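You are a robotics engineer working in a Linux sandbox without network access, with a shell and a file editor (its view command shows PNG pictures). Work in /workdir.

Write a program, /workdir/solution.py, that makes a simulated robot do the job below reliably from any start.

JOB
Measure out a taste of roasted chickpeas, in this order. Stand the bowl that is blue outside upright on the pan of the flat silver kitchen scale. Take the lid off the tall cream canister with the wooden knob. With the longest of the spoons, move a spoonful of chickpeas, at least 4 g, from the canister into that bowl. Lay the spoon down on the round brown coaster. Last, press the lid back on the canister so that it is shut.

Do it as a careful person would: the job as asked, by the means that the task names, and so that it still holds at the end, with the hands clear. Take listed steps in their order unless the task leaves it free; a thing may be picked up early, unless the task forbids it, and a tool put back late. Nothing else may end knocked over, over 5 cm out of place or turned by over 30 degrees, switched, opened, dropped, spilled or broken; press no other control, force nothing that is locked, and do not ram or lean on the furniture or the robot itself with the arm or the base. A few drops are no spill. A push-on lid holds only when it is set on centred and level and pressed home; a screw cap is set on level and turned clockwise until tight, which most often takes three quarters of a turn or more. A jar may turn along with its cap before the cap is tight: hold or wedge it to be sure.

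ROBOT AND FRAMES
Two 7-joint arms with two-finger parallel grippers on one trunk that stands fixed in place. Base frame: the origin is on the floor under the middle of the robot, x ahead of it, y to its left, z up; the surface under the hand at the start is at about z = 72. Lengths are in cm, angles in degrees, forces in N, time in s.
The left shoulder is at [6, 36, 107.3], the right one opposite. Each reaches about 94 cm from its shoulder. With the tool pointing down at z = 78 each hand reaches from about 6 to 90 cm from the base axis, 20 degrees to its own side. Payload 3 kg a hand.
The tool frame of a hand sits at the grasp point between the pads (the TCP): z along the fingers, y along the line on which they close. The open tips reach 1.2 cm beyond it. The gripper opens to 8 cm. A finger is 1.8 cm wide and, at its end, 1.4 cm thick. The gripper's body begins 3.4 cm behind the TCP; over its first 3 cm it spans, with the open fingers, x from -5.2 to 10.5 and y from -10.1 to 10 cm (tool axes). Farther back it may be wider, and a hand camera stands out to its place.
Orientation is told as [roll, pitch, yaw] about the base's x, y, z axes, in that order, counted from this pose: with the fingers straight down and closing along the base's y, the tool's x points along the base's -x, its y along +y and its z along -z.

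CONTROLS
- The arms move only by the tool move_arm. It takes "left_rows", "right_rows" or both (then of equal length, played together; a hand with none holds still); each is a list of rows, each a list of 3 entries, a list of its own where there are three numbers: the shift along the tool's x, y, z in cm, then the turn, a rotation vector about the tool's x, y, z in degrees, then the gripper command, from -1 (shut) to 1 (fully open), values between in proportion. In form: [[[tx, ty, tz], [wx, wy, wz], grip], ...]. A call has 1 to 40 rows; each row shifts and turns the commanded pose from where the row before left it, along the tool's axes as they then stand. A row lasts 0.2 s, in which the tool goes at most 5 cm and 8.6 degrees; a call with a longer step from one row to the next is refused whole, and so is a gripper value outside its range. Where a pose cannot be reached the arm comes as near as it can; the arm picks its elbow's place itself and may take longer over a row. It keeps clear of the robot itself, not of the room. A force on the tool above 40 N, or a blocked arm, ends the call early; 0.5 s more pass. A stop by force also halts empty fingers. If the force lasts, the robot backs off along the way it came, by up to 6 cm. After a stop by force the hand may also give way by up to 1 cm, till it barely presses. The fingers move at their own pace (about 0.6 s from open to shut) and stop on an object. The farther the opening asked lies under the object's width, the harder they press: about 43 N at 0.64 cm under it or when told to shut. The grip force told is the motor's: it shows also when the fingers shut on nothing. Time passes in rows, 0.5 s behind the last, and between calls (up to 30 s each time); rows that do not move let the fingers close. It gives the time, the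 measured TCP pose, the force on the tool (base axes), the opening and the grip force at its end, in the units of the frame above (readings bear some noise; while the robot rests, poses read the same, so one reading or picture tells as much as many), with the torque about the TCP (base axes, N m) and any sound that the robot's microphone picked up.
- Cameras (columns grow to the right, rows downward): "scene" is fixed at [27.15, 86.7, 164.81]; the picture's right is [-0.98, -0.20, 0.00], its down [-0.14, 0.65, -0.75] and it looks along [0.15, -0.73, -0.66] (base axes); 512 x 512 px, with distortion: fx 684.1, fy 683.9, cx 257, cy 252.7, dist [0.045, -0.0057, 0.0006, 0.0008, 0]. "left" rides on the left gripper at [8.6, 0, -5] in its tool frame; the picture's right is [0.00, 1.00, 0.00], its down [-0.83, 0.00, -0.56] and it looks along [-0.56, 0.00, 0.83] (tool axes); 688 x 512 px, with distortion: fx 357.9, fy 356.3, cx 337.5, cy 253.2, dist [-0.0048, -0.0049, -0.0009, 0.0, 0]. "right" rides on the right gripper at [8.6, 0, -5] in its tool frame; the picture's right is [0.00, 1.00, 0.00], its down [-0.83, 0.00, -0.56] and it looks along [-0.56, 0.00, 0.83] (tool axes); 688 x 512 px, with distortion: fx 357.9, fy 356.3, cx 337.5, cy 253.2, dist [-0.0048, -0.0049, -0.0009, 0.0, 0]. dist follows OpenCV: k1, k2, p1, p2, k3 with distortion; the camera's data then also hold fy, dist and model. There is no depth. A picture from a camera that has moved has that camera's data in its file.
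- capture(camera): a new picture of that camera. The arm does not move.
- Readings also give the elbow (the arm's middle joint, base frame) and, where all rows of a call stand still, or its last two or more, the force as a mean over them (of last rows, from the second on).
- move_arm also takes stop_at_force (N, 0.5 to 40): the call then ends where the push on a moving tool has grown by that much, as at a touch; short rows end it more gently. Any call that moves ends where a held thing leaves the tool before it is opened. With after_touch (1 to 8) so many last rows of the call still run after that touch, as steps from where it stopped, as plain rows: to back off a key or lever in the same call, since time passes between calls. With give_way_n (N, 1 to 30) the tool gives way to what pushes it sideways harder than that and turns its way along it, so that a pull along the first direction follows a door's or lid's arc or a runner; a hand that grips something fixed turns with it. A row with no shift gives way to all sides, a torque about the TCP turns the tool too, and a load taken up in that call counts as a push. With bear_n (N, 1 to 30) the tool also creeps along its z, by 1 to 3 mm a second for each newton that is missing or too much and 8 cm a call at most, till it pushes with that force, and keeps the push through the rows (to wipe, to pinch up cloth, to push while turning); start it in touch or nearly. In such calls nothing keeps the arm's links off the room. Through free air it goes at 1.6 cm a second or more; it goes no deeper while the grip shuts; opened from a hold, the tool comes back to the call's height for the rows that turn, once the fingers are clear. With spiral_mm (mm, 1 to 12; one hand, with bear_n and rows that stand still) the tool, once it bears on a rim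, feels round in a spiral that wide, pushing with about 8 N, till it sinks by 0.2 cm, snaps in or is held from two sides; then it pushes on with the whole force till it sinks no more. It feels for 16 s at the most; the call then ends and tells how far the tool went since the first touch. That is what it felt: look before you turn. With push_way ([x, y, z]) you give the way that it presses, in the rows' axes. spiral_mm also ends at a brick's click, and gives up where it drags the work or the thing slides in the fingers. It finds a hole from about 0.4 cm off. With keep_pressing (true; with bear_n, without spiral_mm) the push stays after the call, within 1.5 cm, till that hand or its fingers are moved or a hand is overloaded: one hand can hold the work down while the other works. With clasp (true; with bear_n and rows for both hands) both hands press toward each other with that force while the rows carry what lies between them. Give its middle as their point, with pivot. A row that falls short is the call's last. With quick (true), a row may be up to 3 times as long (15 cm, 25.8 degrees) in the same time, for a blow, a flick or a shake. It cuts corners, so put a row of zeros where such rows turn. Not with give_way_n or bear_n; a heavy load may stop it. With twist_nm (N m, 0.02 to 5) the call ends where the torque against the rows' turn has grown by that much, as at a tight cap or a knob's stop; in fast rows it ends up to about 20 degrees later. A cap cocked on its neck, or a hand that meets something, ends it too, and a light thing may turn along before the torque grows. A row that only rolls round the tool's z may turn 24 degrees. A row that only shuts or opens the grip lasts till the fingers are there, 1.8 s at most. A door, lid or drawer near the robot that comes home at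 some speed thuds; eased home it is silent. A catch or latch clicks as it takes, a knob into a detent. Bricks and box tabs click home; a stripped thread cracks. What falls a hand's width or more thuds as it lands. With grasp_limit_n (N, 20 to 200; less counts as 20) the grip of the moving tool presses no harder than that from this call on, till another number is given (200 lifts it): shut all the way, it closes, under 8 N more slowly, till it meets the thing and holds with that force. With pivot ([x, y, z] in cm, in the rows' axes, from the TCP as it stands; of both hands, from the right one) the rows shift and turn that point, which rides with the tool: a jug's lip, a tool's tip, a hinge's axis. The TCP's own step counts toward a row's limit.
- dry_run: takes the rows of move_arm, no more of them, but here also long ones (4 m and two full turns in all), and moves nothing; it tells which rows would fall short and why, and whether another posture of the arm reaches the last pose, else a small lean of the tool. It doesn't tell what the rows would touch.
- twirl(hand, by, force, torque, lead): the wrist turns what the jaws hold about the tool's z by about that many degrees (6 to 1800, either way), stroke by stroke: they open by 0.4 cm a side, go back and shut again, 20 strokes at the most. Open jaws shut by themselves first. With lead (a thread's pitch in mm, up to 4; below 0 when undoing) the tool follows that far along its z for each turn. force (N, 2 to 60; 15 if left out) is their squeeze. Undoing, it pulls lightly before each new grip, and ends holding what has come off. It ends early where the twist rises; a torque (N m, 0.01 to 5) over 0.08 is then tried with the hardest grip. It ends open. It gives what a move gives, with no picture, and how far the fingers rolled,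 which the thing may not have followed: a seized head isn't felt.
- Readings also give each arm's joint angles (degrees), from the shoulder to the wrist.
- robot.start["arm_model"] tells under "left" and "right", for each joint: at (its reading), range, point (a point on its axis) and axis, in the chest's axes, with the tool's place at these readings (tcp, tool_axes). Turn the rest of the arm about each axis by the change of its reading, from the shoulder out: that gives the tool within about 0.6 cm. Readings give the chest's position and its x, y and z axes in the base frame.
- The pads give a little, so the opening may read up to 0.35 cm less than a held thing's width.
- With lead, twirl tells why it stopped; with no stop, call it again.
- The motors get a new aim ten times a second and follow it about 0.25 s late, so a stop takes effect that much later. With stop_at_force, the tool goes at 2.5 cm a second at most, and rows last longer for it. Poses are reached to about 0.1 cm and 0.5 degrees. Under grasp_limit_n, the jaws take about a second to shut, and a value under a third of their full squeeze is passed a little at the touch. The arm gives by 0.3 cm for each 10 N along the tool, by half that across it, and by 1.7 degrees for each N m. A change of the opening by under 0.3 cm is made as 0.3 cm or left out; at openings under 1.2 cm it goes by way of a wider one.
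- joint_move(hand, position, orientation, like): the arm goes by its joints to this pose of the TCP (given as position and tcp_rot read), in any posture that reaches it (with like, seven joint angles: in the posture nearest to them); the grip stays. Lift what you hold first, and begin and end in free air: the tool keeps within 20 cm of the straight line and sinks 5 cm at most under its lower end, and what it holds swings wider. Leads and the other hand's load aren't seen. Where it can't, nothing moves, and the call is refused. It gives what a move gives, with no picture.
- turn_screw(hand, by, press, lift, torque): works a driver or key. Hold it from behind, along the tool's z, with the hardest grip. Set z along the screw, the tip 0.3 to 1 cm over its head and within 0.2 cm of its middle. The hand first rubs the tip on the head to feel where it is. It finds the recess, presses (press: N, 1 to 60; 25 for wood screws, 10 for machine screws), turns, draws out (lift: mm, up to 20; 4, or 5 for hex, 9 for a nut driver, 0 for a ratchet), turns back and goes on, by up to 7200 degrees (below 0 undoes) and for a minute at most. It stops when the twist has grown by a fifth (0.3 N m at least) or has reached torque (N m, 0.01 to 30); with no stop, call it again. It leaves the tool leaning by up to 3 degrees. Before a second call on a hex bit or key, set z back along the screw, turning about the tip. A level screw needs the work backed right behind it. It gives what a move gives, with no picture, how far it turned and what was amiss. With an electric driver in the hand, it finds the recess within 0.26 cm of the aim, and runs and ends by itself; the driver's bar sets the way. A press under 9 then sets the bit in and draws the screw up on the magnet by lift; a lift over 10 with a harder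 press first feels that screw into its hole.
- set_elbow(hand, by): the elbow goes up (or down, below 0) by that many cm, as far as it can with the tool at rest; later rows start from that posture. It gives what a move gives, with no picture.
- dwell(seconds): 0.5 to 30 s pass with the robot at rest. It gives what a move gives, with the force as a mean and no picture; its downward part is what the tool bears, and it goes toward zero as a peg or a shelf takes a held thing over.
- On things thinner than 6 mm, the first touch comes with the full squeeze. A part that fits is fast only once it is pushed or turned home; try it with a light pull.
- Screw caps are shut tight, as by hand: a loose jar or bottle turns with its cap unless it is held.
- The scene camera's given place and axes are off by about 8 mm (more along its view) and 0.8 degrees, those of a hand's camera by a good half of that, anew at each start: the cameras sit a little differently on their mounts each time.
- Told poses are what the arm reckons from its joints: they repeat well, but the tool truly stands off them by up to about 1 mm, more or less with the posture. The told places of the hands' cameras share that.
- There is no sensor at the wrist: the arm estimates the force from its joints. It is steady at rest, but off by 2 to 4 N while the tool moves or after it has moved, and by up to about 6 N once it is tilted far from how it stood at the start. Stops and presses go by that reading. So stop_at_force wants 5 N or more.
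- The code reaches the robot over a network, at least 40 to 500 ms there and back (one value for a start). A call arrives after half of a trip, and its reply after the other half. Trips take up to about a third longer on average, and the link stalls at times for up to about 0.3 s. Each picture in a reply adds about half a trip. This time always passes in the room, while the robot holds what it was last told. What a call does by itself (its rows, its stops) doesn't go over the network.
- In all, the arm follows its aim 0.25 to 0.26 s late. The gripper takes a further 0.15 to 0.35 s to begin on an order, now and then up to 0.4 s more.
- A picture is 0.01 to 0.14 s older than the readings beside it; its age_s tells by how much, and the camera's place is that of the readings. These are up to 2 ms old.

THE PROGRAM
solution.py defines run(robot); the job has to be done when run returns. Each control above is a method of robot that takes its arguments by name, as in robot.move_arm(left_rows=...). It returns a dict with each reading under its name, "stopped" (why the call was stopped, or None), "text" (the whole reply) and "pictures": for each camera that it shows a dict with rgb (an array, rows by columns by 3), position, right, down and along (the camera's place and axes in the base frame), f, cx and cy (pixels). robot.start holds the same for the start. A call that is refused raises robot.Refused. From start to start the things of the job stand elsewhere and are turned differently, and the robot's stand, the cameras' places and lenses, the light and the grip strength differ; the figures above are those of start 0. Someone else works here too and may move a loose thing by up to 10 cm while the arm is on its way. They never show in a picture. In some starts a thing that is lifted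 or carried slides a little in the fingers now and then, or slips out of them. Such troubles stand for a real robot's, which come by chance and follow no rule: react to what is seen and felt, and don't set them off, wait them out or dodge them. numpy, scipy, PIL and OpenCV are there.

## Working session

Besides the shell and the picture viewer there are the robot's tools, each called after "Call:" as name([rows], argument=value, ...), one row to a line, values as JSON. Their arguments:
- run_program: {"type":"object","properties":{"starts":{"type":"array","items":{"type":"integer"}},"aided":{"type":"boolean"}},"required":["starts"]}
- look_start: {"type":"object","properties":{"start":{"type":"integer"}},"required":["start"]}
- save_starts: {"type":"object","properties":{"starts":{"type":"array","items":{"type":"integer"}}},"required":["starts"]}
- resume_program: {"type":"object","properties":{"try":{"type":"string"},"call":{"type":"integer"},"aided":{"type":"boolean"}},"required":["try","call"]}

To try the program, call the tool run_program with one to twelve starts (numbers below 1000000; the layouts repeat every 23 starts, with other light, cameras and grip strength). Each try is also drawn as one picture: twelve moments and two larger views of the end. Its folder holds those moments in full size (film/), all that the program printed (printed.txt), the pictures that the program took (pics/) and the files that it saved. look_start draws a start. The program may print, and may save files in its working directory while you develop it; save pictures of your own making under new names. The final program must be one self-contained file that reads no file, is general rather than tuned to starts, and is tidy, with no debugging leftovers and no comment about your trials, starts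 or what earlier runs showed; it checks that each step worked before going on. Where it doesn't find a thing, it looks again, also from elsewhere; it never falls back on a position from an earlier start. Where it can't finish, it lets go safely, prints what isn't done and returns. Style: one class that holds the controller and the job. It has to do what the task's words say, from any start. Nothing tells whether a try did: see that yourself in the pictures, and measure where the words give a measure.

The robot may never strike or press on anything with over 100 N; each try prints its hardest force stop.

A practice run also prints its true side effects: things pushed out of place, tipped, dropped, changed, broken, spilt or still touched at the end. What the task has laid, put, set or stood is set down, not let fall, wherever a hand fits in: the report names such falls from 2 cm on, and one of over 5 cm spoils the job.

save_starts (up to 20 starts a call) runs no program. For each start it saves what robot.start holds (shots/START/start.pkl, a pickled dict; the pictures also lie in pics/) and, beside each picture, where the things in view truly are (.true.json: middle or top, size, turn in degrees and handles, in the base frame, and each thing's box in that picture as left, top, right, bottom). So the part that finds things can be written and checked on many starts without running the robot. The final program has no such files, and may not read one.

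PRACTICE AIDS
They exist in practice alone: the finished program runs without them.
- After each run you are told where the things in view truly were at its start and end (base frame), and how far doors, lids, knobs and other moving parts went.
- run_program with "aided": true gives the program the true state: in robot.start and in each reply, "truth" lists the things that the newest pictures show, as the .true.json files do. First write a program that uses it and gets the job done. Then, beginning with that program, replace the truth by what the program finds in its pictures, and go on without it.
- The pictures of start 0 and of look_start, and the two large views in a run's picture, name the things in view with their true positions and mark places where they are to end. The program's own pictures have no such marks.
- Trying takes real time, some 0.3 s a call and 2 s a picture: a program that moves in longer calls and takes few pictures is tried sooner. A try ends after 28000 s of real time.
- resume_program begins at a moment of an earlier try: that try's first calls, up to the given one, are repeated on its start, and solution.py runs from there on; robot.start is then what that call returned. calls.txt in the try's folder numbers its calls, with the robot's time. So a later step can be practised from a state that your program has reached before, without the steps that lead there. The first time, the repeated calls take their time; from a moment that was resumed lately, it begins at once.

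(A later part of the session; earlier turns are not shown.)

```bash
cd /workdir; cat src/e_job.py | head -330
```

```text
    def fill_depth(self, view):
        """How far under the canister's rim its plain wall gives way to chickpeas."""
        canister, depths = self.things["canister"], np.arange(2.0, 9.0, 0.1)
        wall = np.array([lathe((5.1, CANISTER_HEIGHT - depth)) for depth in depths])
        eye = place(inv(canister), view["camera"][:3, 3])
        mouth = eye + (wall - eye) * (eye[2] - CANISTER_HEIGHT) / (eye[2] - wall[..., 2:])
        seen = np.hypot(mouth[..., 0], mouth[..., 1]) < 4.4
        red = view["log"][..., 0]
        grain = np.abs(cv2.GaussianBlur(red, (0, 0), 1.0) - cv2.GaussianBlur(red, (0, 0), 2.0))
        rough = (self.sample(grain, self.project(view, place(canister, wall))) * seen).sum(1) / (seen.sum(1) + 1e-6)
        return depths[np.argmax(rough > (rough.min() + np.percentile(rough, 75)) / 2)]

    def read_display(self, view):
        """The three digits that the scale shows, or NaN if they aren't clear."""
        x, y = np.mgrid[21:-21:-1, 49:-22:-1] / 16
        pixels = self.project(view, place(self.things["scale"] @ DISPLAY, np.dstack([x, y, 0 * x])))
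        ink = -self.sample(np.float32(view["picture"]["rgb"]).mean(2), pixels)
        match = np.array([cv2.matchTemplate(ink, digit, cv2.TM_CCOEFF_NORMED) for digit in DIGITS])
        match = np.array(np.split(match, 3, axis=2))
        row, column = np.unravel_index(match.max(1).sum(0).argmax(), match.shape[2:])
        match = match[..., row, column]
        return float(match.argmax(1) @ (100, 10, 1)) if match.max(1).min() > 0.8 else np.nan

    def guesses(self, view, name):
        """Poses in which a thing may be that isn't where it was."""
        known = self.things[name]
        guesses = [guess for foot in {TABLE, TABLE + PAN[2, 3], self.ground(name, known)}
                   for _, guess in self.candidates(view, name, foot) if self.ground(name, guess) == foot]
        if name == "spoon" and self.spoon_fell:
            guesses += [self.things[vessel] @ turn(z=yaw) @ shift(y=aside) @ leaning
                        for vessel, leaning in LEANING.items() for yaw in range(0, 360, 6) for aside in (-1.8, 0, 1.8)]
        return [guess for guess in guesses if apart(guess, known) < 25]

    def look(self, name, askew=False):
        """Update a thing's pose from a new picture; gives the picture, or None if the thing isn't seen."""
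        view, known = self.snap(self.hand), self.things[name]
        askew = askew or tilt(known) > 3

        def refine(guess):
            loose = ROLLED * (tilt(guess) < 3) if name == "spoon" else ASKEW if askew else UPWARD
            return (guess, *self.fit(view, name, guess, FREEDOM[name] + loose))

        finds = [refine(known)]
        if finds[0][2] < 0.7:
            finds += map(refine, self.guesses(view, name))
        guess, pose, support, edges = max(finds, key=lambda find: find[2] * min(len(find[3]), 100))
        if support < (0.45 if guess is known else 0.6) or len(edges) < 36:
            return None
        if name == "spoon":
            self.spoon_rolled = tilt(guess) < 3 and abs(pose[2, 1]) > np.sin(np.radians(9))
            pose = levelled(pose, guess[2, 3]) if tilt(guess) < 3 else pose
        elif not askew:
            pose[2, 3] = guess[2, 3]
        elif tilt(pose) < 6:
            foot = self.ground(name, pose)
            pose = levelled(pose, foot if abs(pose[2, 3] - foot) < 0.7 else pose[2, 3])
        if name == "lid" and self.lid_is_on() and pose[2, 3] == TABLE + LID_SEAT:
            self.things["canister"] = shift(*pose[:2, 3], TABLE)
        self.things[name] = pose
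        return view

    def lookouts(self, point, heights):
        """Bring the camera over a point, to another side of it at each turn of the loop."""
        cost = np.zeros(len(HEADINGS))
        for height in heights:
            poses = shift(*point) @ HEADINGS @ shift(4, 6, height) @ LOOK_DOWN
            best = self.roomiest(poses[:, None], cost=cost)
            cost += np.roll(0.5 * np.abs(np.linspace(-1, 1, len(cost))), best)
            self.travel(poses[best])
            yield

    def inspect(self, name, heights=(28, 32, 36), askew=False):
        """Look at a thing from above, from one side after another till it is seen; gives the picture."""
        for _ in self.lookouts(place(self.things[name], (0, 0, SOLID[name][3])), heights):
            view = self.look(name, askew)
            if view:
                return view
        raise RuntimeError(f"the {name} is not to be seen")

    def find(self, name, askew=False):
        """Look for a thing from here and, if need be, from other places."""
        return self.look(name, askew) or self.inspect(name, askew=askew)

    def search(self, name):
        """Look for a thing that has got away from the fingers, beginning with the surface under it."""
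        pose = self.things[name]
        self.things[name] = levelled(pose, self.ground(name, pose))
        self.find(name, askew=True)

    def spoon_is_leaning(self):
        return tilt(self.things["spoon"]) > 3

    def spoon_is_upturned(self):
        """Whether the spoon lies hollow down, which only a look from its side tells."""
        spoon = self.things["spoon"]
        poses = np.array([spoon @ turn(z=side) @ shift(0, 17, 27) @ turn(z=yaw) @ LOOK_DOWN
                          for side in (0, 180) for yaw in (-20, 0, 15, 165, 180, 200)])
        self.travel(poses[self.roomiest(poses[:, None])])
        view = self.snap(self.hand)
        upright, upturned = (self.fit(view, "spoon", pose, FREEDOM["spoon"] + ROLLED, 1.5)[1]
                             for pose in (spoon, spoon @ UPTURN))
        return upturned > upright

    def weigh(self):
        """The grams that the scale shows, or NaN if its display can't be read from any side."""
        for _ in self.lookouts(place(self.things["scale"] @ DISPLAY, (-4, 0, 0)), (26, 24, 28)):
            view = self.look("scale")
            grams = self.read_display(view) if view else np.nan
            if not np.isnan(grams):
                return grams
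        return np.nan

    def survey(self):
        """Find all things with both cameras, calibrate these, and map the clutter."""
        views, self.things = [], {}
        for lap in range(3):
            for x, y, z, yaw, pitch in SURVEY:
                goals = {hand: self.stance(hand, x - 5 * lap, y + 5 * lap, z + 3 * lap, yaw, pitch) for hand in HANDS}
                self.play({hand: self.route(hand, [goals[hand]], far=True) for hand in HANDS})
                views += [self.snap(hand) for hand in HANDS]
            self.identify(views)
            if len(self.things) == len(SHAPES):
                break
        else:
            raise RuntimeError("not found: " + ", ".join(set(SHAPES) - set(self.things)))
        self.calibrate(views)
        self.map_clutter(views)
        points = np.vstack([place(pose, BODY[name]) for name, pose in self.things.items()])
        points = points[points[:, 2] < TABLE + 2, :2]
        self.table_box = points.min(0), points.max(0)

    # ------------------------------------------------------------------ handling

    def take(self, name, plan):
        """Grasp a thing with the hand and grip that `plan` gives, and follow it if it is moved."""
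        for _ in range(4):
            hand, grip = plan()
            self.use(hand)
            self.opening[hand] = GAP[name]
            planned = self.things[name]
            self.travel(shift(z=HOVER) @ self.things[name] @ grip)
            self.find(name)
            if alike(planned, self.things[name], 1.5, 25) and self.descend(name, grip) and self.grasp(name):
                return
        raise RuntimeError(f"the {name} could not be grasped")

    def lower(self, goal, beyond):
        """Go down to a pose, and a little beyond it, till a touch; gives the height that is left over the pose.

        The force reading is noisy, so a touch that comes too early counts only if it comes twice.
        """
        short = self.tool()[2, 3] - goal[2, 3]
        for _ in range(2):
            self.move([shift(z=short - 0.4) @ goal, shift(z=-beyond) @ goal], 0.25, stop_at_force=6)
            short = self.tool()[2, 3] - goal[2, 3]
            if short < 0.4:
                break
        return short

    def level_spoon(self, goal):
        """Press the handle flat with the shut fingers, since a spoon that is gripped aslant flips over."""
        self.set_jaws(0.0)
        self.lower(goal, 0.0)
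        self.go([shift(z=3) @ goal], 0.5)
        self.set_jaws(GAP["spoon"])
        return self.look("spoon")

    def descend(self, name, grip):
        """Lower the open fingers round a thing; False if it has gone or something is in the way."""
        goal = self.things[name] @ grip
        self.travel(shift(z=HOVER - 3) @ goal)
        there = self.move([shift(z=3) @ goal], 0.5, stop_at_force=GUARD_N) and self.look(name)
        if there and name == "spoon" and self.spoon_rolled and alike(goal, self.things[name] @ grip, 0.8, 5):
            there = self.level_spoon(self.things[name] @ grip)
        if there and alike(goal, self.things[name] @ grip, 0.8, 5):
            short = self.lower(self.things[name] @ grip, 1.0 if name == "spoon" else 0.0)
            if name == "spoon" and short < 2.2:
                self.things[name] = shift(z=max(short, 0)) @ self.things[name]
                self.rise(0.15)
                return True
            if short < 0.4:
                return True
        self.rise(HOVER - 3)
        self.find(name)
        return False

    def grasp(self, name):
        """Shut the fingers and note how the thing lies in them; False if they don't have it."""
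        self.set_jaws(0.0)
        narrowest, widest = GRIP_WIDTH[name]
        if narrowest < self.reading[self.hand + "_gripper_width"] < widest:
            known = self.things[name]
            if name == "spoon" and self.spoon_is_leaning():
                self.held, self.in_hand, self.hold_bias = name, inv(self.tool()) @ known, np.eye(4)
                return True
            view = self.snap(self.hand)
            pose, support, _ = self.fit(view, name, known, FREEDOM[name] + UPWARD)
            if support > 0.4:
                pose[2, 3] = known[2, 3]
                self.held, self.in_hand = name, inv(self.tool()) @ pose
                self.hold_bias = inv(self.fit_held(view, self.in_hand, SLIDE[name])[0]) @ self.in_hand
                return True
        self.set_jaws(GAP[name])
        self.rise(HOVER)
        self.search(name)
        return False

    def fit_held(self, view, in_hand, freedom):
        """Refine the held thing's pose in the tool's frame; gives it with its support in the picture."""
        pose, support, _ = self.fit(view, self.held, self.tool() @ in_hand, freedom, 0.5, inv(in_hand) @ PINCH)
        return inv(self.tool()) @ pose, support

    def check_hold(self):
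        """See whether the held thing has swung or slid in the fingers, and allow for that."""
        if self.held == "spoon" and self.good_grip and self.reading[self.hand + "_gripper_width"] < 0.4:
            self.good_grip, self.laden, self.spoon_fell = False, False, True
            raise RuntimeError("the spoon has flipped in the fingers")
        view, slide = self.snap(self.hand), np.array(SLIDE[self.held])
        expected = self.in_hand @ inv(self.hold_bias)
        best = max(0.5, self.fit_held(view, expected, 0.01 * slide)[1] + 0.06)
        for x, y in SWINGS[self.held]:
            pose, support = self.fit_held(view, swing(x, y) @ expected, slide)
            if support - abs(y) / 500 > best:
                best, self.in_hand = support - abs(y) / 500, pose @ self.hold_bias
        self.things[self.held] = self.tool() @ self.in_hand

    def holding(self, pose):
        """The tool pose that brings the held thing to a pose."""
        return pose @ inv(self.in_hand)

    def carry(self, pose):
        self.travel(self.holding(pose))

    def best_heading(self, target, path=np.eye(4)[None], ignore=()):
        """The turn about a target's axis at which the held thing is best led along a path there."""
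        return target @ HEADINGS[self.roomiest(self.holding(target @ HEADINGS[:, None] @ path), ignore)]

    def hover(self, base, aim, height):
        """Carry the held thing over the pose that `aim` gives on the thing `base`, and follow that if it is moved."""
        for _ in range(5):
            planned, hold, pose = self.things[base], self.in_hand, aim()
            self.carry(shift(z=height) @ pose)
            self.check_hold()
            self.find(base)
            if alike(planned, self.things[base], 1.0, 10) and alike(hold, self.in_hand, 5.0, 8):
                pose = self.things[base] @ inv(planned) @ pose
                self.carry(shift(z=height) @ pose)
                return pose
        raise RuntimeError(f"the {base} does not stay in its place")

    def release(self):
        name, self.held = self.held, None
        self.set_jaws(GAP[name])
        self.go([shift(z=3) @ self.tool(), shift(z=HOVER) @ self.tool()], 1.5)

    def set_down(self, pose):
        """Lower the held thing from just above a pose till it rests there, and let go."""
        name, goal = self.held, self.holding(pose)
        beyond = 1.5
        if name == "spoon":
            # A spoon that droops far is pressed back up by its base, so that the hand stays off the table.
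            beyond, goal = 0.0, goal @ swing(0, -max(np.degrees(np.arcsin(goal[2, 0])) - MOST_LEAN, 0))
        if self.lower(goal, beyond) > 1.5:
            raise RuntimeError(f"something is in the way of the {name}")
        self.release()
        self.things[name] = levelled(pose, pose[2, 3])
        self.find(name, askew=True)

    def put_aside(self, next_hand, next_grip, reserved=None):
        pose = self.free_place(next_hand, next_grip, reserved)
        self.carry(shift(z=3.0 if self.held == "spoon" else 1.8) @ pose)
        self.check_hold()
        self.set_down(pose)

    # ------------------------------------------------------------------ the job

    def bowl_is_on_pan(self):
        bowl = self.things["bowl"]
        return alike(bowl, self.things["scale"] @ PAN, 3.0 if self.spoonfuls else 2.2) and tilt(bowl) < 6

    def lid_is_on(self):
        return self.held != "lid" and alike(self.things["lid"], shift(z=LID_SEAT) @ self.things["canister"], 0.8)

    def stand_bowl(self):
        if not self.held and not self.bowl_is_on_pan():
            self.take("bowl", lambda: self.plan_transfer("bowl", RIM_GRIPS, self.pan_place(), "scale"))
            self.rise(3.4, 1.0)
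            self.check_hold()
        if self.held:
            self.set_down(self.hover("scale", lambda: self.best_heading(self.pan_place(), ignore=("scale",)), 1.8))
        if not self.spoonfuls:
            self.empty_grams = self.weigh()
        if not self.bowl_is_on_pan():
            raise RuntimeError("the bowl does not stand upright in the middle of the pan")

    def take_lid(self):
        seat = shift(z=LID_SEAT) @ self.things["canister"]
        self.take("lid", lambda: self.plan_transfer("lid", [KNOB_GRIP], seat, "canister"))
        self.rise(2.5, 0.4)
        self.check_hold()

    def open_canister(self):
        if not self.held and self.things["lid"][2, 3] > TABLE + 5:
            self.take_lid()
            if self.last_sound != "pop" and not self.look("canister"):
                self.set_down(levelled(self.things["lid"], TABLE + LID_SEAT))
                raise RuntimeError("the lid did not come off")
        if self.held:
            self.put_aside(self.hand, inv(self.in_hand), self.spoon_space())
        self.fill = self.fill_depth(self.inspect("canister", (21, 26, 31)))

    def turn_spoon_over(self):
        """Hold an upturned spoon on its side and pass it to the other hand, which takes it from its proper top."""
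        self.travel(MEETING @ turn(x=-90 * SIDE[self.hand]) @ DOWN)
        self.in_hand, self.hold_bias = self.in_hand @ UPTURN, np.eye(4)
        self.check_hold()
        spoon, grip, free = self.things["spoon"], inv(self.in_hand), OTHER[self.hand]
        self.in_hand = self.in_hand @ inv(UPTURN)
        x = grip[0, 3] + (4 if grip[0, 3] < -3 else -4)
        goal = spoon @ shift(x, 0, np.interp(x, *HANDLE.T[::2]) + 0.2) @ turn(z=180 * (grip[0, 0] > 0)) @ DOWN
        self.opening[free] = OPEN / 2
        self.play({free: self.route(free, [goal @ shift(z=-6)], far=True)})
        if self.play({free: self.route(free, [goal], 0.5)}, stop_at_force=GUARD_N):
            self.opening[free] = 0.0
            self.play({free: [goal] * 3})
            if 0.4 < self.reading[free + "_gripper_width"] < GRIP_WIDTH["spoon"][1]:
                self.hand, free, self.in_hand = free, self.hand, inv(goal) @ spoon
        self.opening[free] = OPEN / 2
        self.play({free: [self.tool(free)] * 3})
```

```bash
cd /workdir; cat src/e_job.py | tail -n +331
```

```text
        self.play({free: self.route(free, [self.tool(free) @ shift(z=-10), self.stance(free, *PARKED)], far=True)})

    def take_spoon(self, scooping):
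        """Get the spoon, hollow up if it is to scoop, into a hand that can do what is left.

        If need be, it is first laid down elsewhere.
        """
        grips = SCOOP_GRIPS if scooping else np.vstack([SCOOP_GRIPS, CARRY_GRIPS[::2]])

        def plan():
            hand, grip, free = self.plan_spoon(grips, scooping)
            self.good_grip = free and not (leaning or upturned)
            return (hand, grip) if self.good_grip else self.any_spoon_grip(END_GRIPS if leaning else CARRY_GRIPS)

        for _ in range(5):
            if self.held:
                self.put_aside(*self.plan_spoon(grips, scooping)[:2])
            leaning = self.spoon_is_leaning()
            upturned = scooping and self.spoon_fell and not leaning and self.spoon_is_upturned()
            self.take("spoon", plan)
            self.rise(3.0, 1.0)
            if upturned:
                self.turn_spoon_over()
            self.check_hold()
            if self.good_grip:
                return
        raise RuntimeError("the spoon can't be taken as it is needed")

    def lead_spoon(self, poses, step, spin, **options):
        """Lead the spoon by its tip; after a touch it goes on a little higher. False if it doesn't get through."""
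        tip = SPOON_TIP[:3, 3]
        for lift in (0.0, 0.4, 0.8):
            if self.move(self.holding(shift(z=lift) @ poses), step, spin, place(self.in_hand, tip), **options):
                return True
            gaps = place(poses, [tip])[:, 0] - place(self.things["spoon"], tip)
            poses = poses[np.linalg.norm(gaps, axis=1).argmin():]
        return False

    def scoop(self):
        path = scoop_path(self.fill + DIG + 0.4 * self.spoonfuls)
        level = self.hover(
            "canister", lambda: self.best_heading(self.things["canister"], path, ("canister",)) @ path[0], 0.5)
        path = level @ inv(path[0]) @ path
        entered = self.lead_spoon(path[1:2], 1.0, 6.0) and self.lead_spoon(path[2:3], 0.5, 3.0, stop_at_force=GUARD_N)
        if entered:
            self.lead_spoon(path[3:6], 0.4, 3.0, stop_at_force=10)
        if not entered or not self.lead_spoon(path[6:], 0.4, 3.0, stop_at_force=10):
            self.rise(self.fill + DIG + 3, 1.0)
            raise RuntimeError("the spoon met something in the canister")
        self.laden = True
        self.check_hold()
        self.lead_spoon(path[-1:], 0.5, 3.0)

    def pour(self):
        level = self.hover("bowl", lambda: self.best_heading(self.things["bowl"], POUR) @ POUR[0], 3.0)
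        path = level @ inv(POUR[0]) @ POUR
        poured = self.lead_spoon(path, 0.6, 4.0, stop_at_force=GUARD_N)
        if poured:
            self.lead_spoon(np.array([shift(z=0.8) @ path[-1], path[-1]] * 2), 1.0, 4.0)
        self.stay(3)
        self.rise(7.0)
        self.laden, self.grams = False, None
        self.spoonfuls += 1
        if not poured:
            raise RuntimeError("the spoon met something in the bowl")

    def enough_served(self):
        """Whether the scale shows enough; if it can't be read, a second spoonful makes sure."""
        if self.grams is None:
            self.grams = self.weigh() - self.empty_grams
        return self.spoonfuls > 1 if np.isnan(self.grams) else self.grams >= WANTED_GRAMS

    def serve(self):
        while not self.enough_served():
            if self.spoonfuls >= MOST_SPOONFULS:
                raise RuntimeError(f"only {self.grams:.0f} g are in the bowl")
            if not (self.held and self.good_grip):
                self.take_spoon(True)
            if not self.laden:
                self.scoop()
            self.pour()

    def spoon_is_on_coaster(self):
        points = place(inv(self.things["coaster"]) @ self.things["spoon"], [(0, 0, 0), (SPOON_HOLLOW[0], 0, 0)])
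        return not self.held and np.linalg.norm(points, axis=1).max() < 4.7

    def rest_spoon(self):
        rest = SPOON_REST[None]
        if not self.spoon_is_on_coaster():
            if not self.held or self.spoon_room(self.hand, inv(self.in_hand)[None], "coaster", rest) < LEAST_ROOM:
                self.take_spoon(False)
            self.set_down(self.hover(
                "coaster", lambda: self.best_heading(self.things["coaster"], rest, ("coaster",)) @ SPOON_REST, 3.0))
        self.find("coaster")
        if not self.spoon_is_on_coaster():
            raise RuntimeError("the spoon does not lie on the coaster")

    def shut_canister(self):
        if not self.held:
            self.take_lid()
        seat = self.hover("canister", lambda: self.best_heading(shift(z=LID_SEAT) @ self.things["canister"],
                                                                ignore=("canister",)), 4.5)
        self.last_sound = None
        self.move([shift(z=3) @ self.holding(seat), shift(z=-0.6) @ self.holding(seat)], 0.25, stop_at_force=8)
        if self.things["lid"][2, 3] > seat[2, 3] + 0.6:
            self.stay(5, bear_n=12, spiral_mm=7)
        if self.last_sound != "snap":
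            self.stay(8, bear_n=30)
        self.release()
        self.find("lid", askew=True)
        if self.last_sound != "snap" or not self.lid_is_on():
            raise RuntimeError("the lid has not snapped shut")

    def withdraw(self):
        """Set down what is still held and take the hand away."""
        if self.held:
            self.put_aside(self.hand, inv(self.in_hand))
        if self.clutter is not None:
            self.park()

    def recover(self, trouble):
        """Get the hand clear after a mishap, and see where a thing that slipped out has come to lie."""
        if "out of reach" in trouble and not self.laden and self.held != "bowl":
            self.unwind()
        elif self.held:
            self.rise(2.0, 1.0)
        elif self.tool()[2, 3] < TABLE + 22 or self.lost:
            if self.lost == "bowl" and self.reading[self.hand + "_gripper_width"] > 0.2:
                sink = max(self.things["bowl"][2, 3] - TABLE - 2.4, 0.1)
                self.move([shift(z=-sink) @ self.tool()], 0.4, stop_at_force=5)
            self.set_jaws(max(self.opening[self.hand], GAP["spoon"]))
            self.rise(8.0, 1.5)
        if self.lost:
            self.spoon_fell |= self.lost == "spoon"
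            self.search(self.lost)
            self.lost = None

    def attempt(self, step):
        """Do a step, and again after a mishap; False if it fails each time."""
        trouble = ""
        for _ in range(6):
            try:
                if trouble:
                    self.recover(trouble)
                step()
                return True
            except (RuntimeError, self.robot.Refused) as error:
                trouble = f"Trouble: {error}."
                print(trouble)
        return False

    def run(self):
        steps = [(self.survey, "find the things"), (self.stand_bowl, "stand the bowl on the scale"),
                 (self.open_canister, "take the lid off"), (self.serve, "spoon the chickpeas into the bowl"),
                 (self.rest_spoon, "lay the spoon on the coaster"), (self.stand_bowl, "leave the bowl on the scale"),
                 (self.shut_canister, "press the lid on"), (self.withdraw, "take the hand away")]
        while steps and self.attempt(steps[0][0]):
            steps.pop(0)
        if steps:
            self.attempt(self.withdraw)
            print("Not done: " + ", ".join(words for _, words in steps[:-1] or steps) + ".")
        elif np.isnan(self.grams):
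            print("Done, but the weight of the chickpeas could not be read.")
        else:
            print(f"Done, with {self.grams:.0f} g of chickpeas in the bowl.")


def run(robot):
    TasteJob(robot).run()
```

```bash
cd /workdir; cat src/d_vision.py; cat dev/build.sh dev/debug.py
```

```text
    # ------------------------------------------------------------------ seeing

    def snap(self, hand):
        """A new picture with its camera data and a mask of the fingers."""
        picture = self.robot.capture(camera=hand)["pictures"][hand]
        told = np.eye(4)
        told[:3] = np.column_stack([picture[key] for key in ("right", "down", "along", "position")])
        told[:3, :3] = Rotation.from_matrix(told[:3, :3]).as_matrix()
        rgb = np.asarray(picture["rgb"], np.float32)
        view = {"hand": hand, "told": told, "camera": told @ self.mount_error[hand], "picture": picture,
                "log": np.log(cv2.GaussianBlur(rgb, (0, 0), 0.7) + 20), "hidden": np.zeros(rgb.shape[:2], np.uint8)}
        half = self.reading[hand + "_gripper_width"] / 2
        for side in (-1, 1):
            self.hide(view, view["hidden"], place(self.tool(hand), (FINGER + (0, half, 0)) * (1, side, 1)))
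        return view

    @staticmethod
    def project(view, points, camera=None):
        local = place(inv(view["camera"] if camera is None else camera), points)
        lens = view["picture"]
        depth = np.maximum(local[..., 2], 0.5)
        x, y = local[..., 0] / depth, local[..., 1] / depth
        k1, k2, p1, p2, k3 = lens["dist"]
        r2 = np.minimum(x * x + y * y, 2.0)
        gain = 1 + r2 * (k1 + r2 * (k2 + r2 * k3))
        return np.stack([lens["cx"] + lens["f"] * (x * gain + 2 * p1 * x * y + p2 * (r2 + 2 * x * x)),
                         lens["cy"] + lens["fy"] * (y * gain + 2 * p2 * x * y + p1 * (r2 + 2 * y * y))], -1)

    def hide(self, view, mask, points):
        hull = cv2.convexHull(np.round(self.project(view, points)).astype(np.int32))
        cv2.fillConvexPoly(mask, hull, 1)
        cv2.polylines(mask, [hull], True, 1, 7)

    def screened(self, view, name, top):
        """Mask of the fingers and of the things that may hide a thing whose top is at this height."""
        mask = view["hidden"].copy()
        for other, pose in self.things.items():
            if name not in (other, self.held) and (other == self.held or pose[2, 3] + SOLID[other][3] > top + 1):
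                for part in SHAPES[other]:
                    self.hide(view, mask, place(pose, part[0]))
        return mask

    @staticmethod
    def sample(image, pixels, outside=0.0):
        pixels = pixels.astype(np.float32)
        return cv2.remap(image, pixels[..., 0], pixels[..., 1], cv2.INTER_LINEAR,
                         borderMode=cv2.BORDER_CONSTANT, borderValue=(outside,) * 4)

    @staticmethod
    def trace(flat, points, spacing):
        """Evenly spaced points on the hull of a flattened body, with outward normals."""
        corners = cv2.convexHull(flat.astype(np.float32), returnPoints=False)[:, 0]
        corners = np.append(corners, corners[0])
        sides = np.diff(flat[corners], axis=0)
        lengths = np.linalg.norm(sides, axis=1) + 1e-9
        ends = np.cumsum(lengths)
        count = int(np.clip(ends[-1] / spacing, 24, 160))
        at = (np.arange(count) + 0.5) * ends[-1] / count
        side = np.searchsorted(ends, at)
        back = ((ends[side] - at) / lengths[side])[:, None]
        traced = points[corners[side]] * back + points[corners[side + 1]] * (1 - back)
        return traced, sides[side, ::-1] * (1, -1) / lengths[side, None], flat[corners].astype(np.float32)

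    def outline(self, flatten, name, spacing):
        """For each part of a thing, the points and normals of its visible outline."""
        parts = SHAPES[name]
        traced = [self.trace(flatten(part[0]), part[0], spacing) for part in parts]
        result = []
        for index, (points, normals, _) in enumerate(traced):
            keep = np.ones(len(points), bool)
            if parts[index][3]:
                probes = flatten(points) + 0.3 * spacing * normals
                for other in traced[:index] + traced[index + 1:]:
                    keep &= [cv2.pointPolygonTest(other[2], tuple(map(float, p)), False) < 0 for p in probes]
            result.append((points[keep], normals[keep]))
        return result

    def edges(self, view, name, pose, reach, hidden):
        """Search up to `reach` cm across a thing's outline for edges in the picture."""
        px_per_cm = view["picture"]["f"] / np.linalg.norm(pose[:3, 3] - view["camera"][:3, 3])
        span = int(np.clip(reach * px_per_cm, 3, 45))
        steps = np.arange(-span - 1, span + 2)
        found = []
        outline = self.outline(lambda points: self.project(view, place(pose, points)), name, 4.0)
        for index, (points, normals) in enumerate(outline):
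            contrast = SHAPES[name][index][1]
            pixels = self.project(view, place(pose, points))
            seen = np.zeros(0, bool)
            if len(points):
                seen = self.sample(hidden, pixels[:, None] + normals[:, None] * [[-3], [3]], 1).max(1) == 0
            if not seen.any():
                continue
            points, normals, pixels = points[seen], normals[seen], pixels[seen]
            line = pixels[:, None] + steps[:, None] * normals[:, None]
            aside = normals[:, None, ::-1] * (1, -1)
            colours = sum(self.sample(view["log"], line + k * aside, np.nan) for k in (-1.5, 0, 1.5)) / 3
            drop, sharp = (np.nan_to_num((c[:, :-2] - c[:, 2:]) @ contrast) for c in (colours, np.exp(colours)))
            if contrast is MIRROR:
                drop, sharp = np.maximum(drop, -0.6 * drop), np.maximum(sharp, -0.6 * sharp)
            inner = steps[2:-2]
            peak = (drop[:, 1:-1] >= drop[:, :-2]) & (drop[:, 1:-1] > drop[:, 2:])
            merit = peak * drop[:, 1:-1] * np.exp(-0.7 * (inner / span) ** 2)
            near = np.abs(inner - inner[merit.argmax(1), None]) <= 2
            rows, best = np.arange(len(points)), (near * sharp[:, 1:-1]).argmax(1)
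            a, b, c = (sharp[rows, best + k] for k in range(3))
            offset = inner[best] + np.clip(0.5 * (c - a) / np.maximum(2 * b - a - c, 1e-6), -1, 1)
            found.append(np.c_[points, normals, pixels + offset[:, None] * normals,
                               merit.max(1) > 0.07, np.full(len(points), index)])
        return np.vstack(found) if found else np.zeros((0, 9))

    def misfit(self, view, pose, edges, camera=None):
        pixels = self.project(view, place(pose, edges[:, :3]), camera)
        return ((pixels - edges[:, 5:7]) * edges[:, 3:5]).sum(1)

    def fit(self, view, name, start, freedom, reach=0.8, pivot=np.eye(4)):
        """Refine a pose on the picture's edges.

        `freedom` tells how far each of the six coordinates of the frame `pivot` on the thing may be
        off. Gives the pose, the share of the visible outline that lies on edges, and those edges.
        """
        basis = np.diag(freedom)[:, np.nonzero(freedom)[0]]
        hidden = self.screened(view, name, start[2, 3] + SOLID[name][3])
        px_per_cm = view["picture"]["f"] / np.linalg.norm(start[:3, 3] - view["camera"][:3, 3])

        def moved(x):
            return start @ pivot @ nudge(basis @ x) @ inv(pivot)

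        x = np.zeros(basis.shape[1])
        for span in (reach, reach / 2, 0.2, 0.2):
            edges = self.edges(view, name, moved(x), span, hidden)
            strong = edges[edges[:, 7] > 0]
            if len(strong) < 20:
                return start, 0.0, strong
            width = max(0.6, 0.2 * span * px_per_cm)
            for _ in range(4):
                error = self.misfit(view, moved(x), strong)
                slope = np.column_stack([self.misfit(view, moved(x + step), strong) - error
                                         for step in 1e-3 * np.eye(len(x))]) / 1e-3
                weighted = slope.T / (1 + (error / width) ** 2)
                x = x - np.linalg.solve(weighted @ slope + 4 * np.eye(len(x)), weighted @ error + 4 * x)
        agree = (edges[:, 7] > 0) & (np.abs(self.misfit(view, moved(x), edges)) < max(1.2, 0.13 * px_per_cm))
        parts = [agree[edges[:, 8] == index] for index in range(len(SHAPES[name]))]
        shares = [part.mean() for part in parts if len(part) >= 20] or [0.0]
        return moved(x), float(min(agree.mean(), np.mean(shares))), edges[agree]

    @staticmethod
    def floor_grid(cell, z):
        x, y = np.meshgrid(np.arange(AREA[0], AREA[1], cell), np.arange(AREA[2], AREA[3], cell), indexing="ij")
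        return np.dstack([x, y, np.full_like(x, z)])

    def edge_maps(self, view, contrast, z, cell):
        """How well the picture, laid on a level plane, shows an edge in each of 16 directions."""
        pixels = self.project(view, self.floor_grid(cell, z))
        flat = self.sample(cv2.GaussianBlur(view["log"] @ np.float32(contrast), (0, 0), 0.7), pixels)
        seen = cv2.erode(1 - self.sample(view["hidden"], pixels, 1), np.ones((5, 5), np.uint8))
        dx, dy = (-cv2.Sobel(flat, cv2.CV_32F, axis, 1 - axis) / 4 for axis in (0, 1))
        size = np.hypot(dx, dy) + 1e-6
        strength = seen * size ** 2 / (size ** 2 + 0.15 ** 2)
        maps = []
        for angle in np.arange(16) * np.pi / 8:
            along = (np.float32(np.cos(angle)) * dx + np.float32(np.sin(angle)) * dy) / size
            along = np.maximum(along, -0.85 * along if contrast is MIRROR else 0)
            maps.append(cv2.dilate(strength * along ** 4, np.ones((3, 3), np.uint8)))
        return maps

    def candidates(self, view, name, foot):
        """Likely poses of a thing that stands at height `foot`, from a search of the whole picture."""
        cell, pad = 0.25, 60
        layers = []
        for part, (points, normals) in zip(SHAPES[name], self.outline(lambda p: p[:, :2], name, 0.6)):
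            if part[2] is not None:
                maps = [np.pad(m, pad) for m in self.edge_maps(view, part[1], foot + part[2], cell)]
                every = 1 + len(points) // 48
                layers.append((maps, points[::every], np.degrees(np.arctan2(*normals[::every, ::-1].T))))
        rows, cols = np.array(layers[0][0][0].shape) - 2 * pad
        best, best_yaw = np.zeros((2, rows, cols), np.float32)
        for yaw in range(0, 360, 3) if FREEDOM[name][5] else [0]:
            score = np.ones((rows, cols), np.float32)
            for maps, points, angles in layers:
                total = np.zeros_like(score)
                offsets = np.round(place(turn(z=yaw), points)[:, :2] / cell).astype(int) + pad
                for (i, j), way in zip(offsets, np.round((angles + yaw) / 22.5).astype(int) % 16):
                    total += maps[way][i:i + rows, j:j + cols]
                score *= total / len(points)
            best_yaw[score > best] = yaw
            best = np.maximum(best, score)
        best = cv2.GaussianBlur(best, (0, 0), 0.7) ** (1 / len(layers))
        poses = []
        while len(poses) < 3 and best.max() > 0.25:
            i, j = np.unravel_index(best.argmax(), best.shape)
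            pose = shift(AREA[0] + i * cell, AREA[2] + j * cell, foot) @ turn(z=best_yaw[i, j])
            poses.append((float(best[i, j]), pose))
            best[max(i - 12, 0):i + 13, max(j - 12, 0):j + 13] = 0
        return poses

    def identify(self, views):
        """Place each thing where the pictures agree best that it stands."""
        for name in ("bowl", "scale", "coaster", "spoon", "lid"):
            foot = TABLE + LID_SEAT * (name == "lid")
            finds = [find for view in views for find in self.candidates(view, name, foot)]
            merits = [sum(score ** 4 for score, other in finds if alike(pose, other, 3.0, 20.0)) for _, pose in finds]
            if max(merits, default=0) > 0.1:
                leader = finds[np.argmax(merits)][1]
                self.things[name] = max((find for find in finds if alike(leader, find[1], 3.0, 20.0)),
                                        key=lambda find: find[0])[1]
        if "lid" in self.things:
            self.things["canister"] = self.things["lid"] @ shift(z=-LID_SEAT)

    def calibrate(self, views):
        """Correct both cameras' mounts, and the things' poses, so that all pictures agree."""
        names = [name for name in self.things if name != "canister"]
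        spread = np.concatenate([(0.4, 0.4, 0.4, 0.3, 0.3, 0.3)] * 2 + [FREEDOM[name] for name in names])
        start, x = [np.eye(4), np.eye(4)] + [self.things[name] for name in names], np.zeros((spread > 0).sum())

        def poses(x):
            deltas = np.zeros(len(spread))
            deltas[spread > 0] = x * spread[spread > 0]
            return dict(zip([*HANDS, *names], (p @ nudge(d) for p, d in zip(start, deltas.reshape(-1, 6)))))

        def errors(x):
            now = poses(x)
            return np.concatenate([self.misfit(view, now[name], edges, view["told"] @ now[view["hand"]])
                                   for view, name, edges in seen] + [3 * x])

        for reach in (2.0, 0.8):
            seen = []
            for view, name in itertools.product(views, names):
                _, support, edges = self.fit(view, name, self.things[name], FREEDOM[name] + reach * UPWARD, reach)
                if support > 0.5:
                    seen.append((view, name, edges))
            x = optimize.least_squares(errors, x, loss="soft_l1", f_scale=reach, max_nfev=12).x
            found = poses(x)
            self.mount_error = {hand: found.pop(hand) for hand in HANDS}
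            self.things.update(found, canister=found["lid"] @ shift(z=-LID_SEAT))
            for view in views:
                view["camera"] = view["told"] @ self.mount_error[view["hand"]]

    @staticmethod
    def covered(view):
        """Where a picture shows something other than the dark, plain table."""
        colour = cv2.GaussianBlur(view["log"], (0, 0), 1.5)
        colour -= np.median(colour[view["hidden"] == 0], axis=0)
        mask = (colour.mean(2) > 0.7) | (np.abs(colour[..., 0] - colour[..., 1]) > 0.1)
        labels, _ = ndimage.label(1 - cv2.morphologyEx(np.uint8(mask), cv2.MORPH_CLOSE, np.ones((13, 13), np.uint8)))
        return np.uint8(labels != np.bincount(labels[labels > 0]).argmax())

    def map_clutter(self, views):
        """Distance to whatever else stands around: the space through which no picture sees bare table."""
        cells = np.stack([self.floor_grid(CELL, TABLE + (k + 0.5) * CELL) for k in range(20)], 2)
        filled, empty = np.zeros((2, *cells.shape[:3]), int)
        for view in views:
            known = view["hidden"].copy()
            for name, pose in self.things.items():
                self.hide(view, known, place(pose, BODY[name]))
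            pixels = self.project(view, cells).reshape(len(cells), -1, 2)
            seen, covered = (self.sample(mask, pixels).reshape(filled.shape) for mask in (1 - known, self.covered(view)))
            filled += seen & covered
            empty += seen & (1 - covered)
        labels, _ = ndimage.label((filled > 1) & (empty == 0))
        standing = np.isin(labels, labels[:, :, :2]) & (labels > 0)
        for level in range(1, cells.shape[2]):
            standing[..., level] |= standing[..., level - 1] & (empty[..., level] == 0)
        standing[0, 0, 0] = True
        standing = np.pad(standing, ((0, 0), (0, 0), (0, 8)))
        self.clutter = CELL * (ndimage.distance_transform_edt(~standing) - ndimage.distance_transform_edt(standing))
#!/bin/bash
cd /workdir; cat src/*.py > solution.py; [ "$1" = final ] || cat dev/debug.py >> solution.py; python3 -c "import solution"; wc -l solution.py


# ---- development harness (not part of the final program)
import pickle, time, traceback, json
NAMES={'bowl':'rinsing bowl','scale':'kitchen scale','coaster':'coaster','canister':'chickpea canister','lid':'lid','spoon':'spoon'}
class Spy:
    def __init__(s, robot): s.r=robot; s.start=robot.start; s.Refused=robot.Refused; s.truth={}; s.calls=0; s.fresh={}
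    def __getattr__(s, name):
        def call(**kw):
            d=getattr(s.r,name)(**kw); s.calls+=1; s.last=d
            if d.get('truth') is not None and d.get('pictures'):
                s.fresh={t['name']:t for t in d['truth']}; s.truth.update(s.fresh)
            return d
        return call
class Debug(TasteJob):
    def __init__(s, robot):
        super().__init__(Spy(robot)); s.log=open('log.txt','w'); s.n=0; s.notes=[]
    def say(s,*a): print(f"[{s.robot.calls} {s.reading['clock']:.0f}s]",*a,file=s.log,flush=True)
    def err(s,name):
        t=s.robot.fresh.get(NAMES[name])
        if not t: return ''
        c=place(s.things[name],(0,0,{'bowl':3.4,'scale':.9,'coaster':.3,'canister':6.75,'lid':2.2,'spoon':.9}[name]))
        return f"err={(c-t['centre']).round(2).tolist()} tilt={tilt(s.things[name]):.0f}/{t.get('tilt')}"+(f" yaw={wrap(heading(s.things[name])-t['yaw']):.0f}" if name=='spoon' else '')
    def snap(s,hand):
        v=super().snap(hand); s.n+=1; p=v['picture']
        pickle.dump({'pic':p,'truth':list(s.robot.fresh.values()),'read':{k:x for k,x in s.reading.items() if k not in('pictures','text','truth')},'things':dict(s.things),'held':s.held,'in_hand':s.in_hand,'bias':s.hold_bias,'mount':s.mount_error,'hand':hand},open(f'p{s.n:02d}.pkl','wb'))
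        return v
    drop_at=None
    def send(s,paths,**o):
        if s.held=='spoon' and s.drop_at is not None:
            h=s.hand; k=s.drop_at; s.drop_at-=len(paths[h])
            if s.drop_at<0:
                s.drop_at=None; rows=s.rows({h:paths[h][:k+1]})[h+'_rows']+[[[0,0,0],[0,0,0],0]]*3
                s.reading=s.robot.move_arm(**{h+'_rows':rows}); s.say('DROP',place(inv(s.things['canister'])@s.tool()@s.in_hand,(9.45,0,1.4)).round(1)); return s.stay(4)
        try: super().send(paths,**o)
        finally:
            h=list(paths)[0]; r=s.reading; d=inv(paths[h][-1])@s.tool(h)
            s.say(' mv',h[0],len(paths[h]),o or '',r[h+'_position'],f"d={np.linalg.norm(d[:3,3]):.2f}/{np.linalg.norm(rotvec(d)):.1f}",'F',r[h+'_wrist_force'],'w',r[h+'_gripper_width'],'q',np.round(r[h+'_joint angles']).astype(int).tolist(),f"tw={s.posture(h,s.tool(h)).twist:.0f}",r.get('heard') or '',(r['stopped'] or '').replace('stopped in ','')[:70])
    def fit(s,view,name,*a,**k):
        r=super().fit(view,name,*a,**k); s.fits.append(f'{r[1]:.2f}/{len(r[2])}'); return r
    fits=[]
    def look(s,name,*a,**k):
        s.fits=[]; old=s.things[name]; r=super().look(name,*a,**k)
        s.say('look',f'p{s.n:02d}',name,r is not None,s.fits if len(s.fits)<6 else s.fits[:1]+sorted(s.fits[1:])[-3:],f'moved={apart(old,s.things[name]):.2f}',s.err(name))
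        if apart(old,s.things[name])>1.5: s.notes.append(f'{name} moved {apart(old,s.things[name]):.0f}@{s.robot.calls}')
        return r
    def grasp(s,name):
        s.fits=[]; r=super().grasp(name); s.say('grasp',f'p{s.n:02d}',name,r,s.fits,s.err(name),'in_hand',s.in_hand[:3,3].round(2),'bias',s.hold_bias[:3,3].round(2),rotvec(s.hold_bias).round(1)); return r
    def check_hold(s):
        s.fits=[]; old=s.in_hand; name=s.held; r=super().check_hold(); d=s.in_hand@inv(old)
        s.say('hold',f'p{s.n:02d}',name,[s.fits[0],max(s.fits[1:])],d[:3,3].round(2),rotvec(d).round(1),s.err(name)); return r
    def spoon_is_upturned(s):
        s.fits=[]; r=super().spoon_is_upturned(); s.say('UPTURNED',f'p{s.n:02d}',r,s.fits,s.err('spoon')); s.notes.append(f'upturned {r}'); return r
    def in_reach(s,path):
        r=super().in_reach(path)
        if not r: s.say('NOREACH',path[0][:3,3].round(0),attitude(path[0]).round(0),s.robot.last.get('text')[:200])
        return r
    def fill_depth(s,view):
        r=super().fill_depth(view); s.say('fill',f'p{s.n:02d}',round(r,1)); s.notes.append(f'fill {r:.1f}'); return r
    def read_display(s,view):
        r=super().read_display(view); s.say('display',f'p{s.n:02d}',r); s.notes.append(r); return r
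    def recover(s,t):
        s.say('RECOVER',traceback.format_stack()[-2][:0]); return super().recover(t)
    def attempt(s,step):
        s.say('STEP',step.__name__)
        def wrapped():
            try: step()
            except Exception as e: s.say('ERROR',e,[f'{f.name}:{f.lineno}' for f in traceback.extract_tb(e.__traceback__)][1:]); raise
        r=super().attempt(wrapped)
        if step.__name__=='survey':
            s.say(' '.join(f"{n}{(p[:2,3]-s.robot.truth[NAMES[n]]['centre'][:2]).round(2)}" for n,p in s.things.items() if NAMES[n] in s.robot.truth))
            pickle.dump((s.things,s.clutter,s.table_box,s.mount_error),open('survey.pkl','wb'))
        return r
def run(robot):
    job=Debug(robot)
    try: job.run()
    except Exception as e:
        job.say(traceback.format_exc()); print('CRASH',repr(e)[:150])
    print(job.notes)
```

```bash
cd /workdir; cat dev/resume.py dev/droploop.sh dev/t35.py dev/sub.py; cat dev/stress.py; wc -l dev/sim.py; ls runs | tail -30
```

```text
# resume.py run_start pNN "code"  -> solution.py that restores the state saved with that picture and runs code
import sys,pickle,zlib,base64,subprocess,numpy as np
r='/workdir/runs/'+sys.argv[1].replace('_','_start')
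d=pickle.load(open(f'{r}/p{int(sys.argv[2]):02d}.pkl','rb')); _,cl,box,_=pickle.load(open(r+'/survey.pkl','rb'))
st=dict(things=d['things'],held=d['held'],in_hand=d['in_hand'],hold_bias=d['bias'],mount_error=d['mount'],hand=d['hand'],table_box=box,clutter=np.round(cl*4).clip(-127,127).astype(np.int8))
subprocess.run(['/workdir/dev/build.sh'])
code='\n'.join('        '+l for l in sys.argv[3].split('\n'))
open('/workdir/solution.py','a').write(f'''
import zlib,base64
def run(robot):
    j=Debug(robot); j.__dict__.update(pickle.loads(zlib.decompress(base64.b64decode({base64.b64encode(zlib.compress(pickle.dumps(st)))!r})))); j.clutter=j.clutter/4
    j.opening={{h:(0.0 if j.held and h==j.hand else robot.start[h+'_gripper_width']) for h in HANDS}}
    try:
{code}
    except Exception as e:
        print(traceback.format_exc()[-600:])
    print(j.notes)
''')
#!/bin/bash
# droploop.sh run_start pNN fill seed lo hi count
python3 /workdir/dev/resume.py $1 $2 "j.fill=$3; j.empty_grams=333; rng=np.random.default_rng($4)
for k in range($7):
    if not j.attempt(lambda: j.take_spoon(True)): break
    j.drop_at=int(rng.integers($5,$6))
    try: j.scoop(); print('no drop'); break
    except RuntimeError as e:
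        j.say('CAUSE',e)
        if not j.attempt(lambda: j.recover(str(e))): break
        t=j.robot.truth['spoon']; print(k,j.robot.calls,t['centre'],t['tilt'])
else: j.attempt(j.serve)"
from sim import *
import io,contextlib
rng=np.random.default_rng(0); R=[]
EXT=np.array([handle_grip(*g) for g in itertools.product((5,7.5,10),(15,0,-15,30,-30),(180,0))])
for k in range(23):
    m=Mock(k); m.stand_bowl(); m.open_canister(); a=m.things['spoon'][:2,3].copy(); b=m.things['canister'][:2,3]
    n=0
    while n<30:
        p=a+(b-a)*rng.uniform(0,1.0)+rng.normal(0,4,2); sp=shift(*p,72)@turn(z=rng.uniform(0,360))
        m.things['spoon']=sp
        if m.clearance(place(sp,BODY['spoon']),('spoon','coaster')).min()<0: continue
        n+=1; ig=('spoon','coaster')
        f=lambda G:max(m.room(h,sp@G,ig).max() for h in HANDS)
        D=np.array([shift(x,0,1.4)@H@DOWN for x in (6.4,) for H in HEADINGS]); D2=np.array([shift(x,0,1.4)@H@DOWN for x in (6.4,-1,-7.5) for H in HEADINGS])
        R.append((f(SCOOP_GRIPS),f(CARRY_GRIPS),f(EXT),f(D),f(D2)))
R=np.array(R); print((R>0.3).mean(0).round(3)); b=R[:,:2].max(1)<0.3; print(b.mean().round(3),(R[b]>0.3).mean(0).round(2))
def sub(p,*pairs):
    p='/workdir/'+p; s=open(p).read()
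    for a,b in pairs:
        assert a in s,a
        s=s.replace(a,b)
    open(p,'w').write(s)
def between(p,a,b):
    s=open('/workdir/'+p).read(); i=s.index(a); return s[i:s.index(b,i)]
from sim import *
import io,contextlib,collections,traceback
class S(Mock):
    def __init__(s,n,seed):
        super().__init__(n); s.rng=np.random.default_rng(seed); r=s.rng; s.bad=[]; s.fillv=r.uniform(4,5.2)
        s.droop=r.choice([0,0,5,12,20,30]); s.what=r.choice(['spoon','spoon','bowl','canister','coaster','none']); n=s.what
        if n!='none':
            for _ in range(200):
                a,d=r.uniform(0,6.3),r.uniform(4,10); p=shift(d*np.cos(a),d*np.sin(a))@s.things[n]@turn(z=r.uniform(-25,25))
                pts=place(p,BODY[n])
                if s.clearance(pts,(n,'lid') if n=='canister' else (n,)).min()>1.0 and pts[:,0].min()>s.table_box[0][0]-3: break
            else: p=s.things[n]
            s.things[n]=p
            if n=='canister': s.things['lid']=shift(z=LID_SEAT)@p
    def fill_depth(s,*a): return s.fillv
    def check_hold(s):
        if s.held=='spoon' and s.laden and s.droop:
            s.in_hand=swing(0,-s.droop)@s.in_hand; s.things['spoon']=s.tool()@s.in_hand; s.out.append(f'droop{s.droop}'); s.droop=0
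    def send(s,paths,**o):
        for h,p in paths.items():
            P=np.array([s.tools[h],*p]); W=s.posture(h,P); fn=[f.name for f in traceback.extract_stack()]
            st=71.95-np.linalg.norm(W.wrist-SHOULDER[h],axis=-1)
            tag='/'.join(f for f in fn if f in('scoop','pour','take','hover','put_aside','lookouts','park','set_down','descend','rise'))
            if st.min()<-1: s.bad.append(f'reach{st.min():.0f}:{tag}')
            sh=min(np.linalg.norm((q-S)[:,:2],axis=1).min() for q in (W.wrist,P[:,:3,3]-WRIST_BACK*P[:,:3,2]) for S in SHOULDER.values())
            if sh<19: s.bad.append(f'shoulder{sh:.0f}:{tag}')
            j=np.abs(np.diff(W.twist)); k=(j>200)&(W.bend[1:]>15)
            if k.any(): s.bad.append(f'stop:{tag}')
            if 'travel' in fn:
                c=s.hand_room(h,P[1:],('spoon',) if not s.held else (),s.load())
                if c.min()<min(0,c[0]-0.1,c[-1]-0.1): s.bad.append(f'hit{c.min():.1f}:{tag}')
        super().send(paths,**o)
    def unwind(s): pass
if __name__=='__main__':
  cnt=collections.Counter()
  for seed in range(int(sys.argv[1]),int(sys.argv[2])):
    m=S(seed%23,seed); f=io.StringIO()
    with contextlib.redirect_stdout(f): m.run()
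    t=f.getvalue().strip().split('\n'); ok=t[-1].startswith('Done'); cnt[ok]+=1
    if len(t)>1 or m.bad or len(sys.argv)>3: print(seed,seed%23,m.what,sorted(set(t[:-1])),t[-1][:25],sorted(set(m.bad)),' '.join(m.out)[-200:] if not ok or len(sys.argv)>3 else '',flush=True)
  print(cnt)
45 dev/sim.py
012_start60
012_start61
012_start62
012_start63
012_start64
012_start65
012_start66
013_start60
014_start60
015_start48
015_start50
015_start60
015_start63
015_start66
015_start67
015_start68
015_start69
016_start68
017_start70
017_start71
017_start72
017_start73
017_start74
017_start75
017_start76
017_start89
018_start72
019_start70
020_start70
021_start70
```

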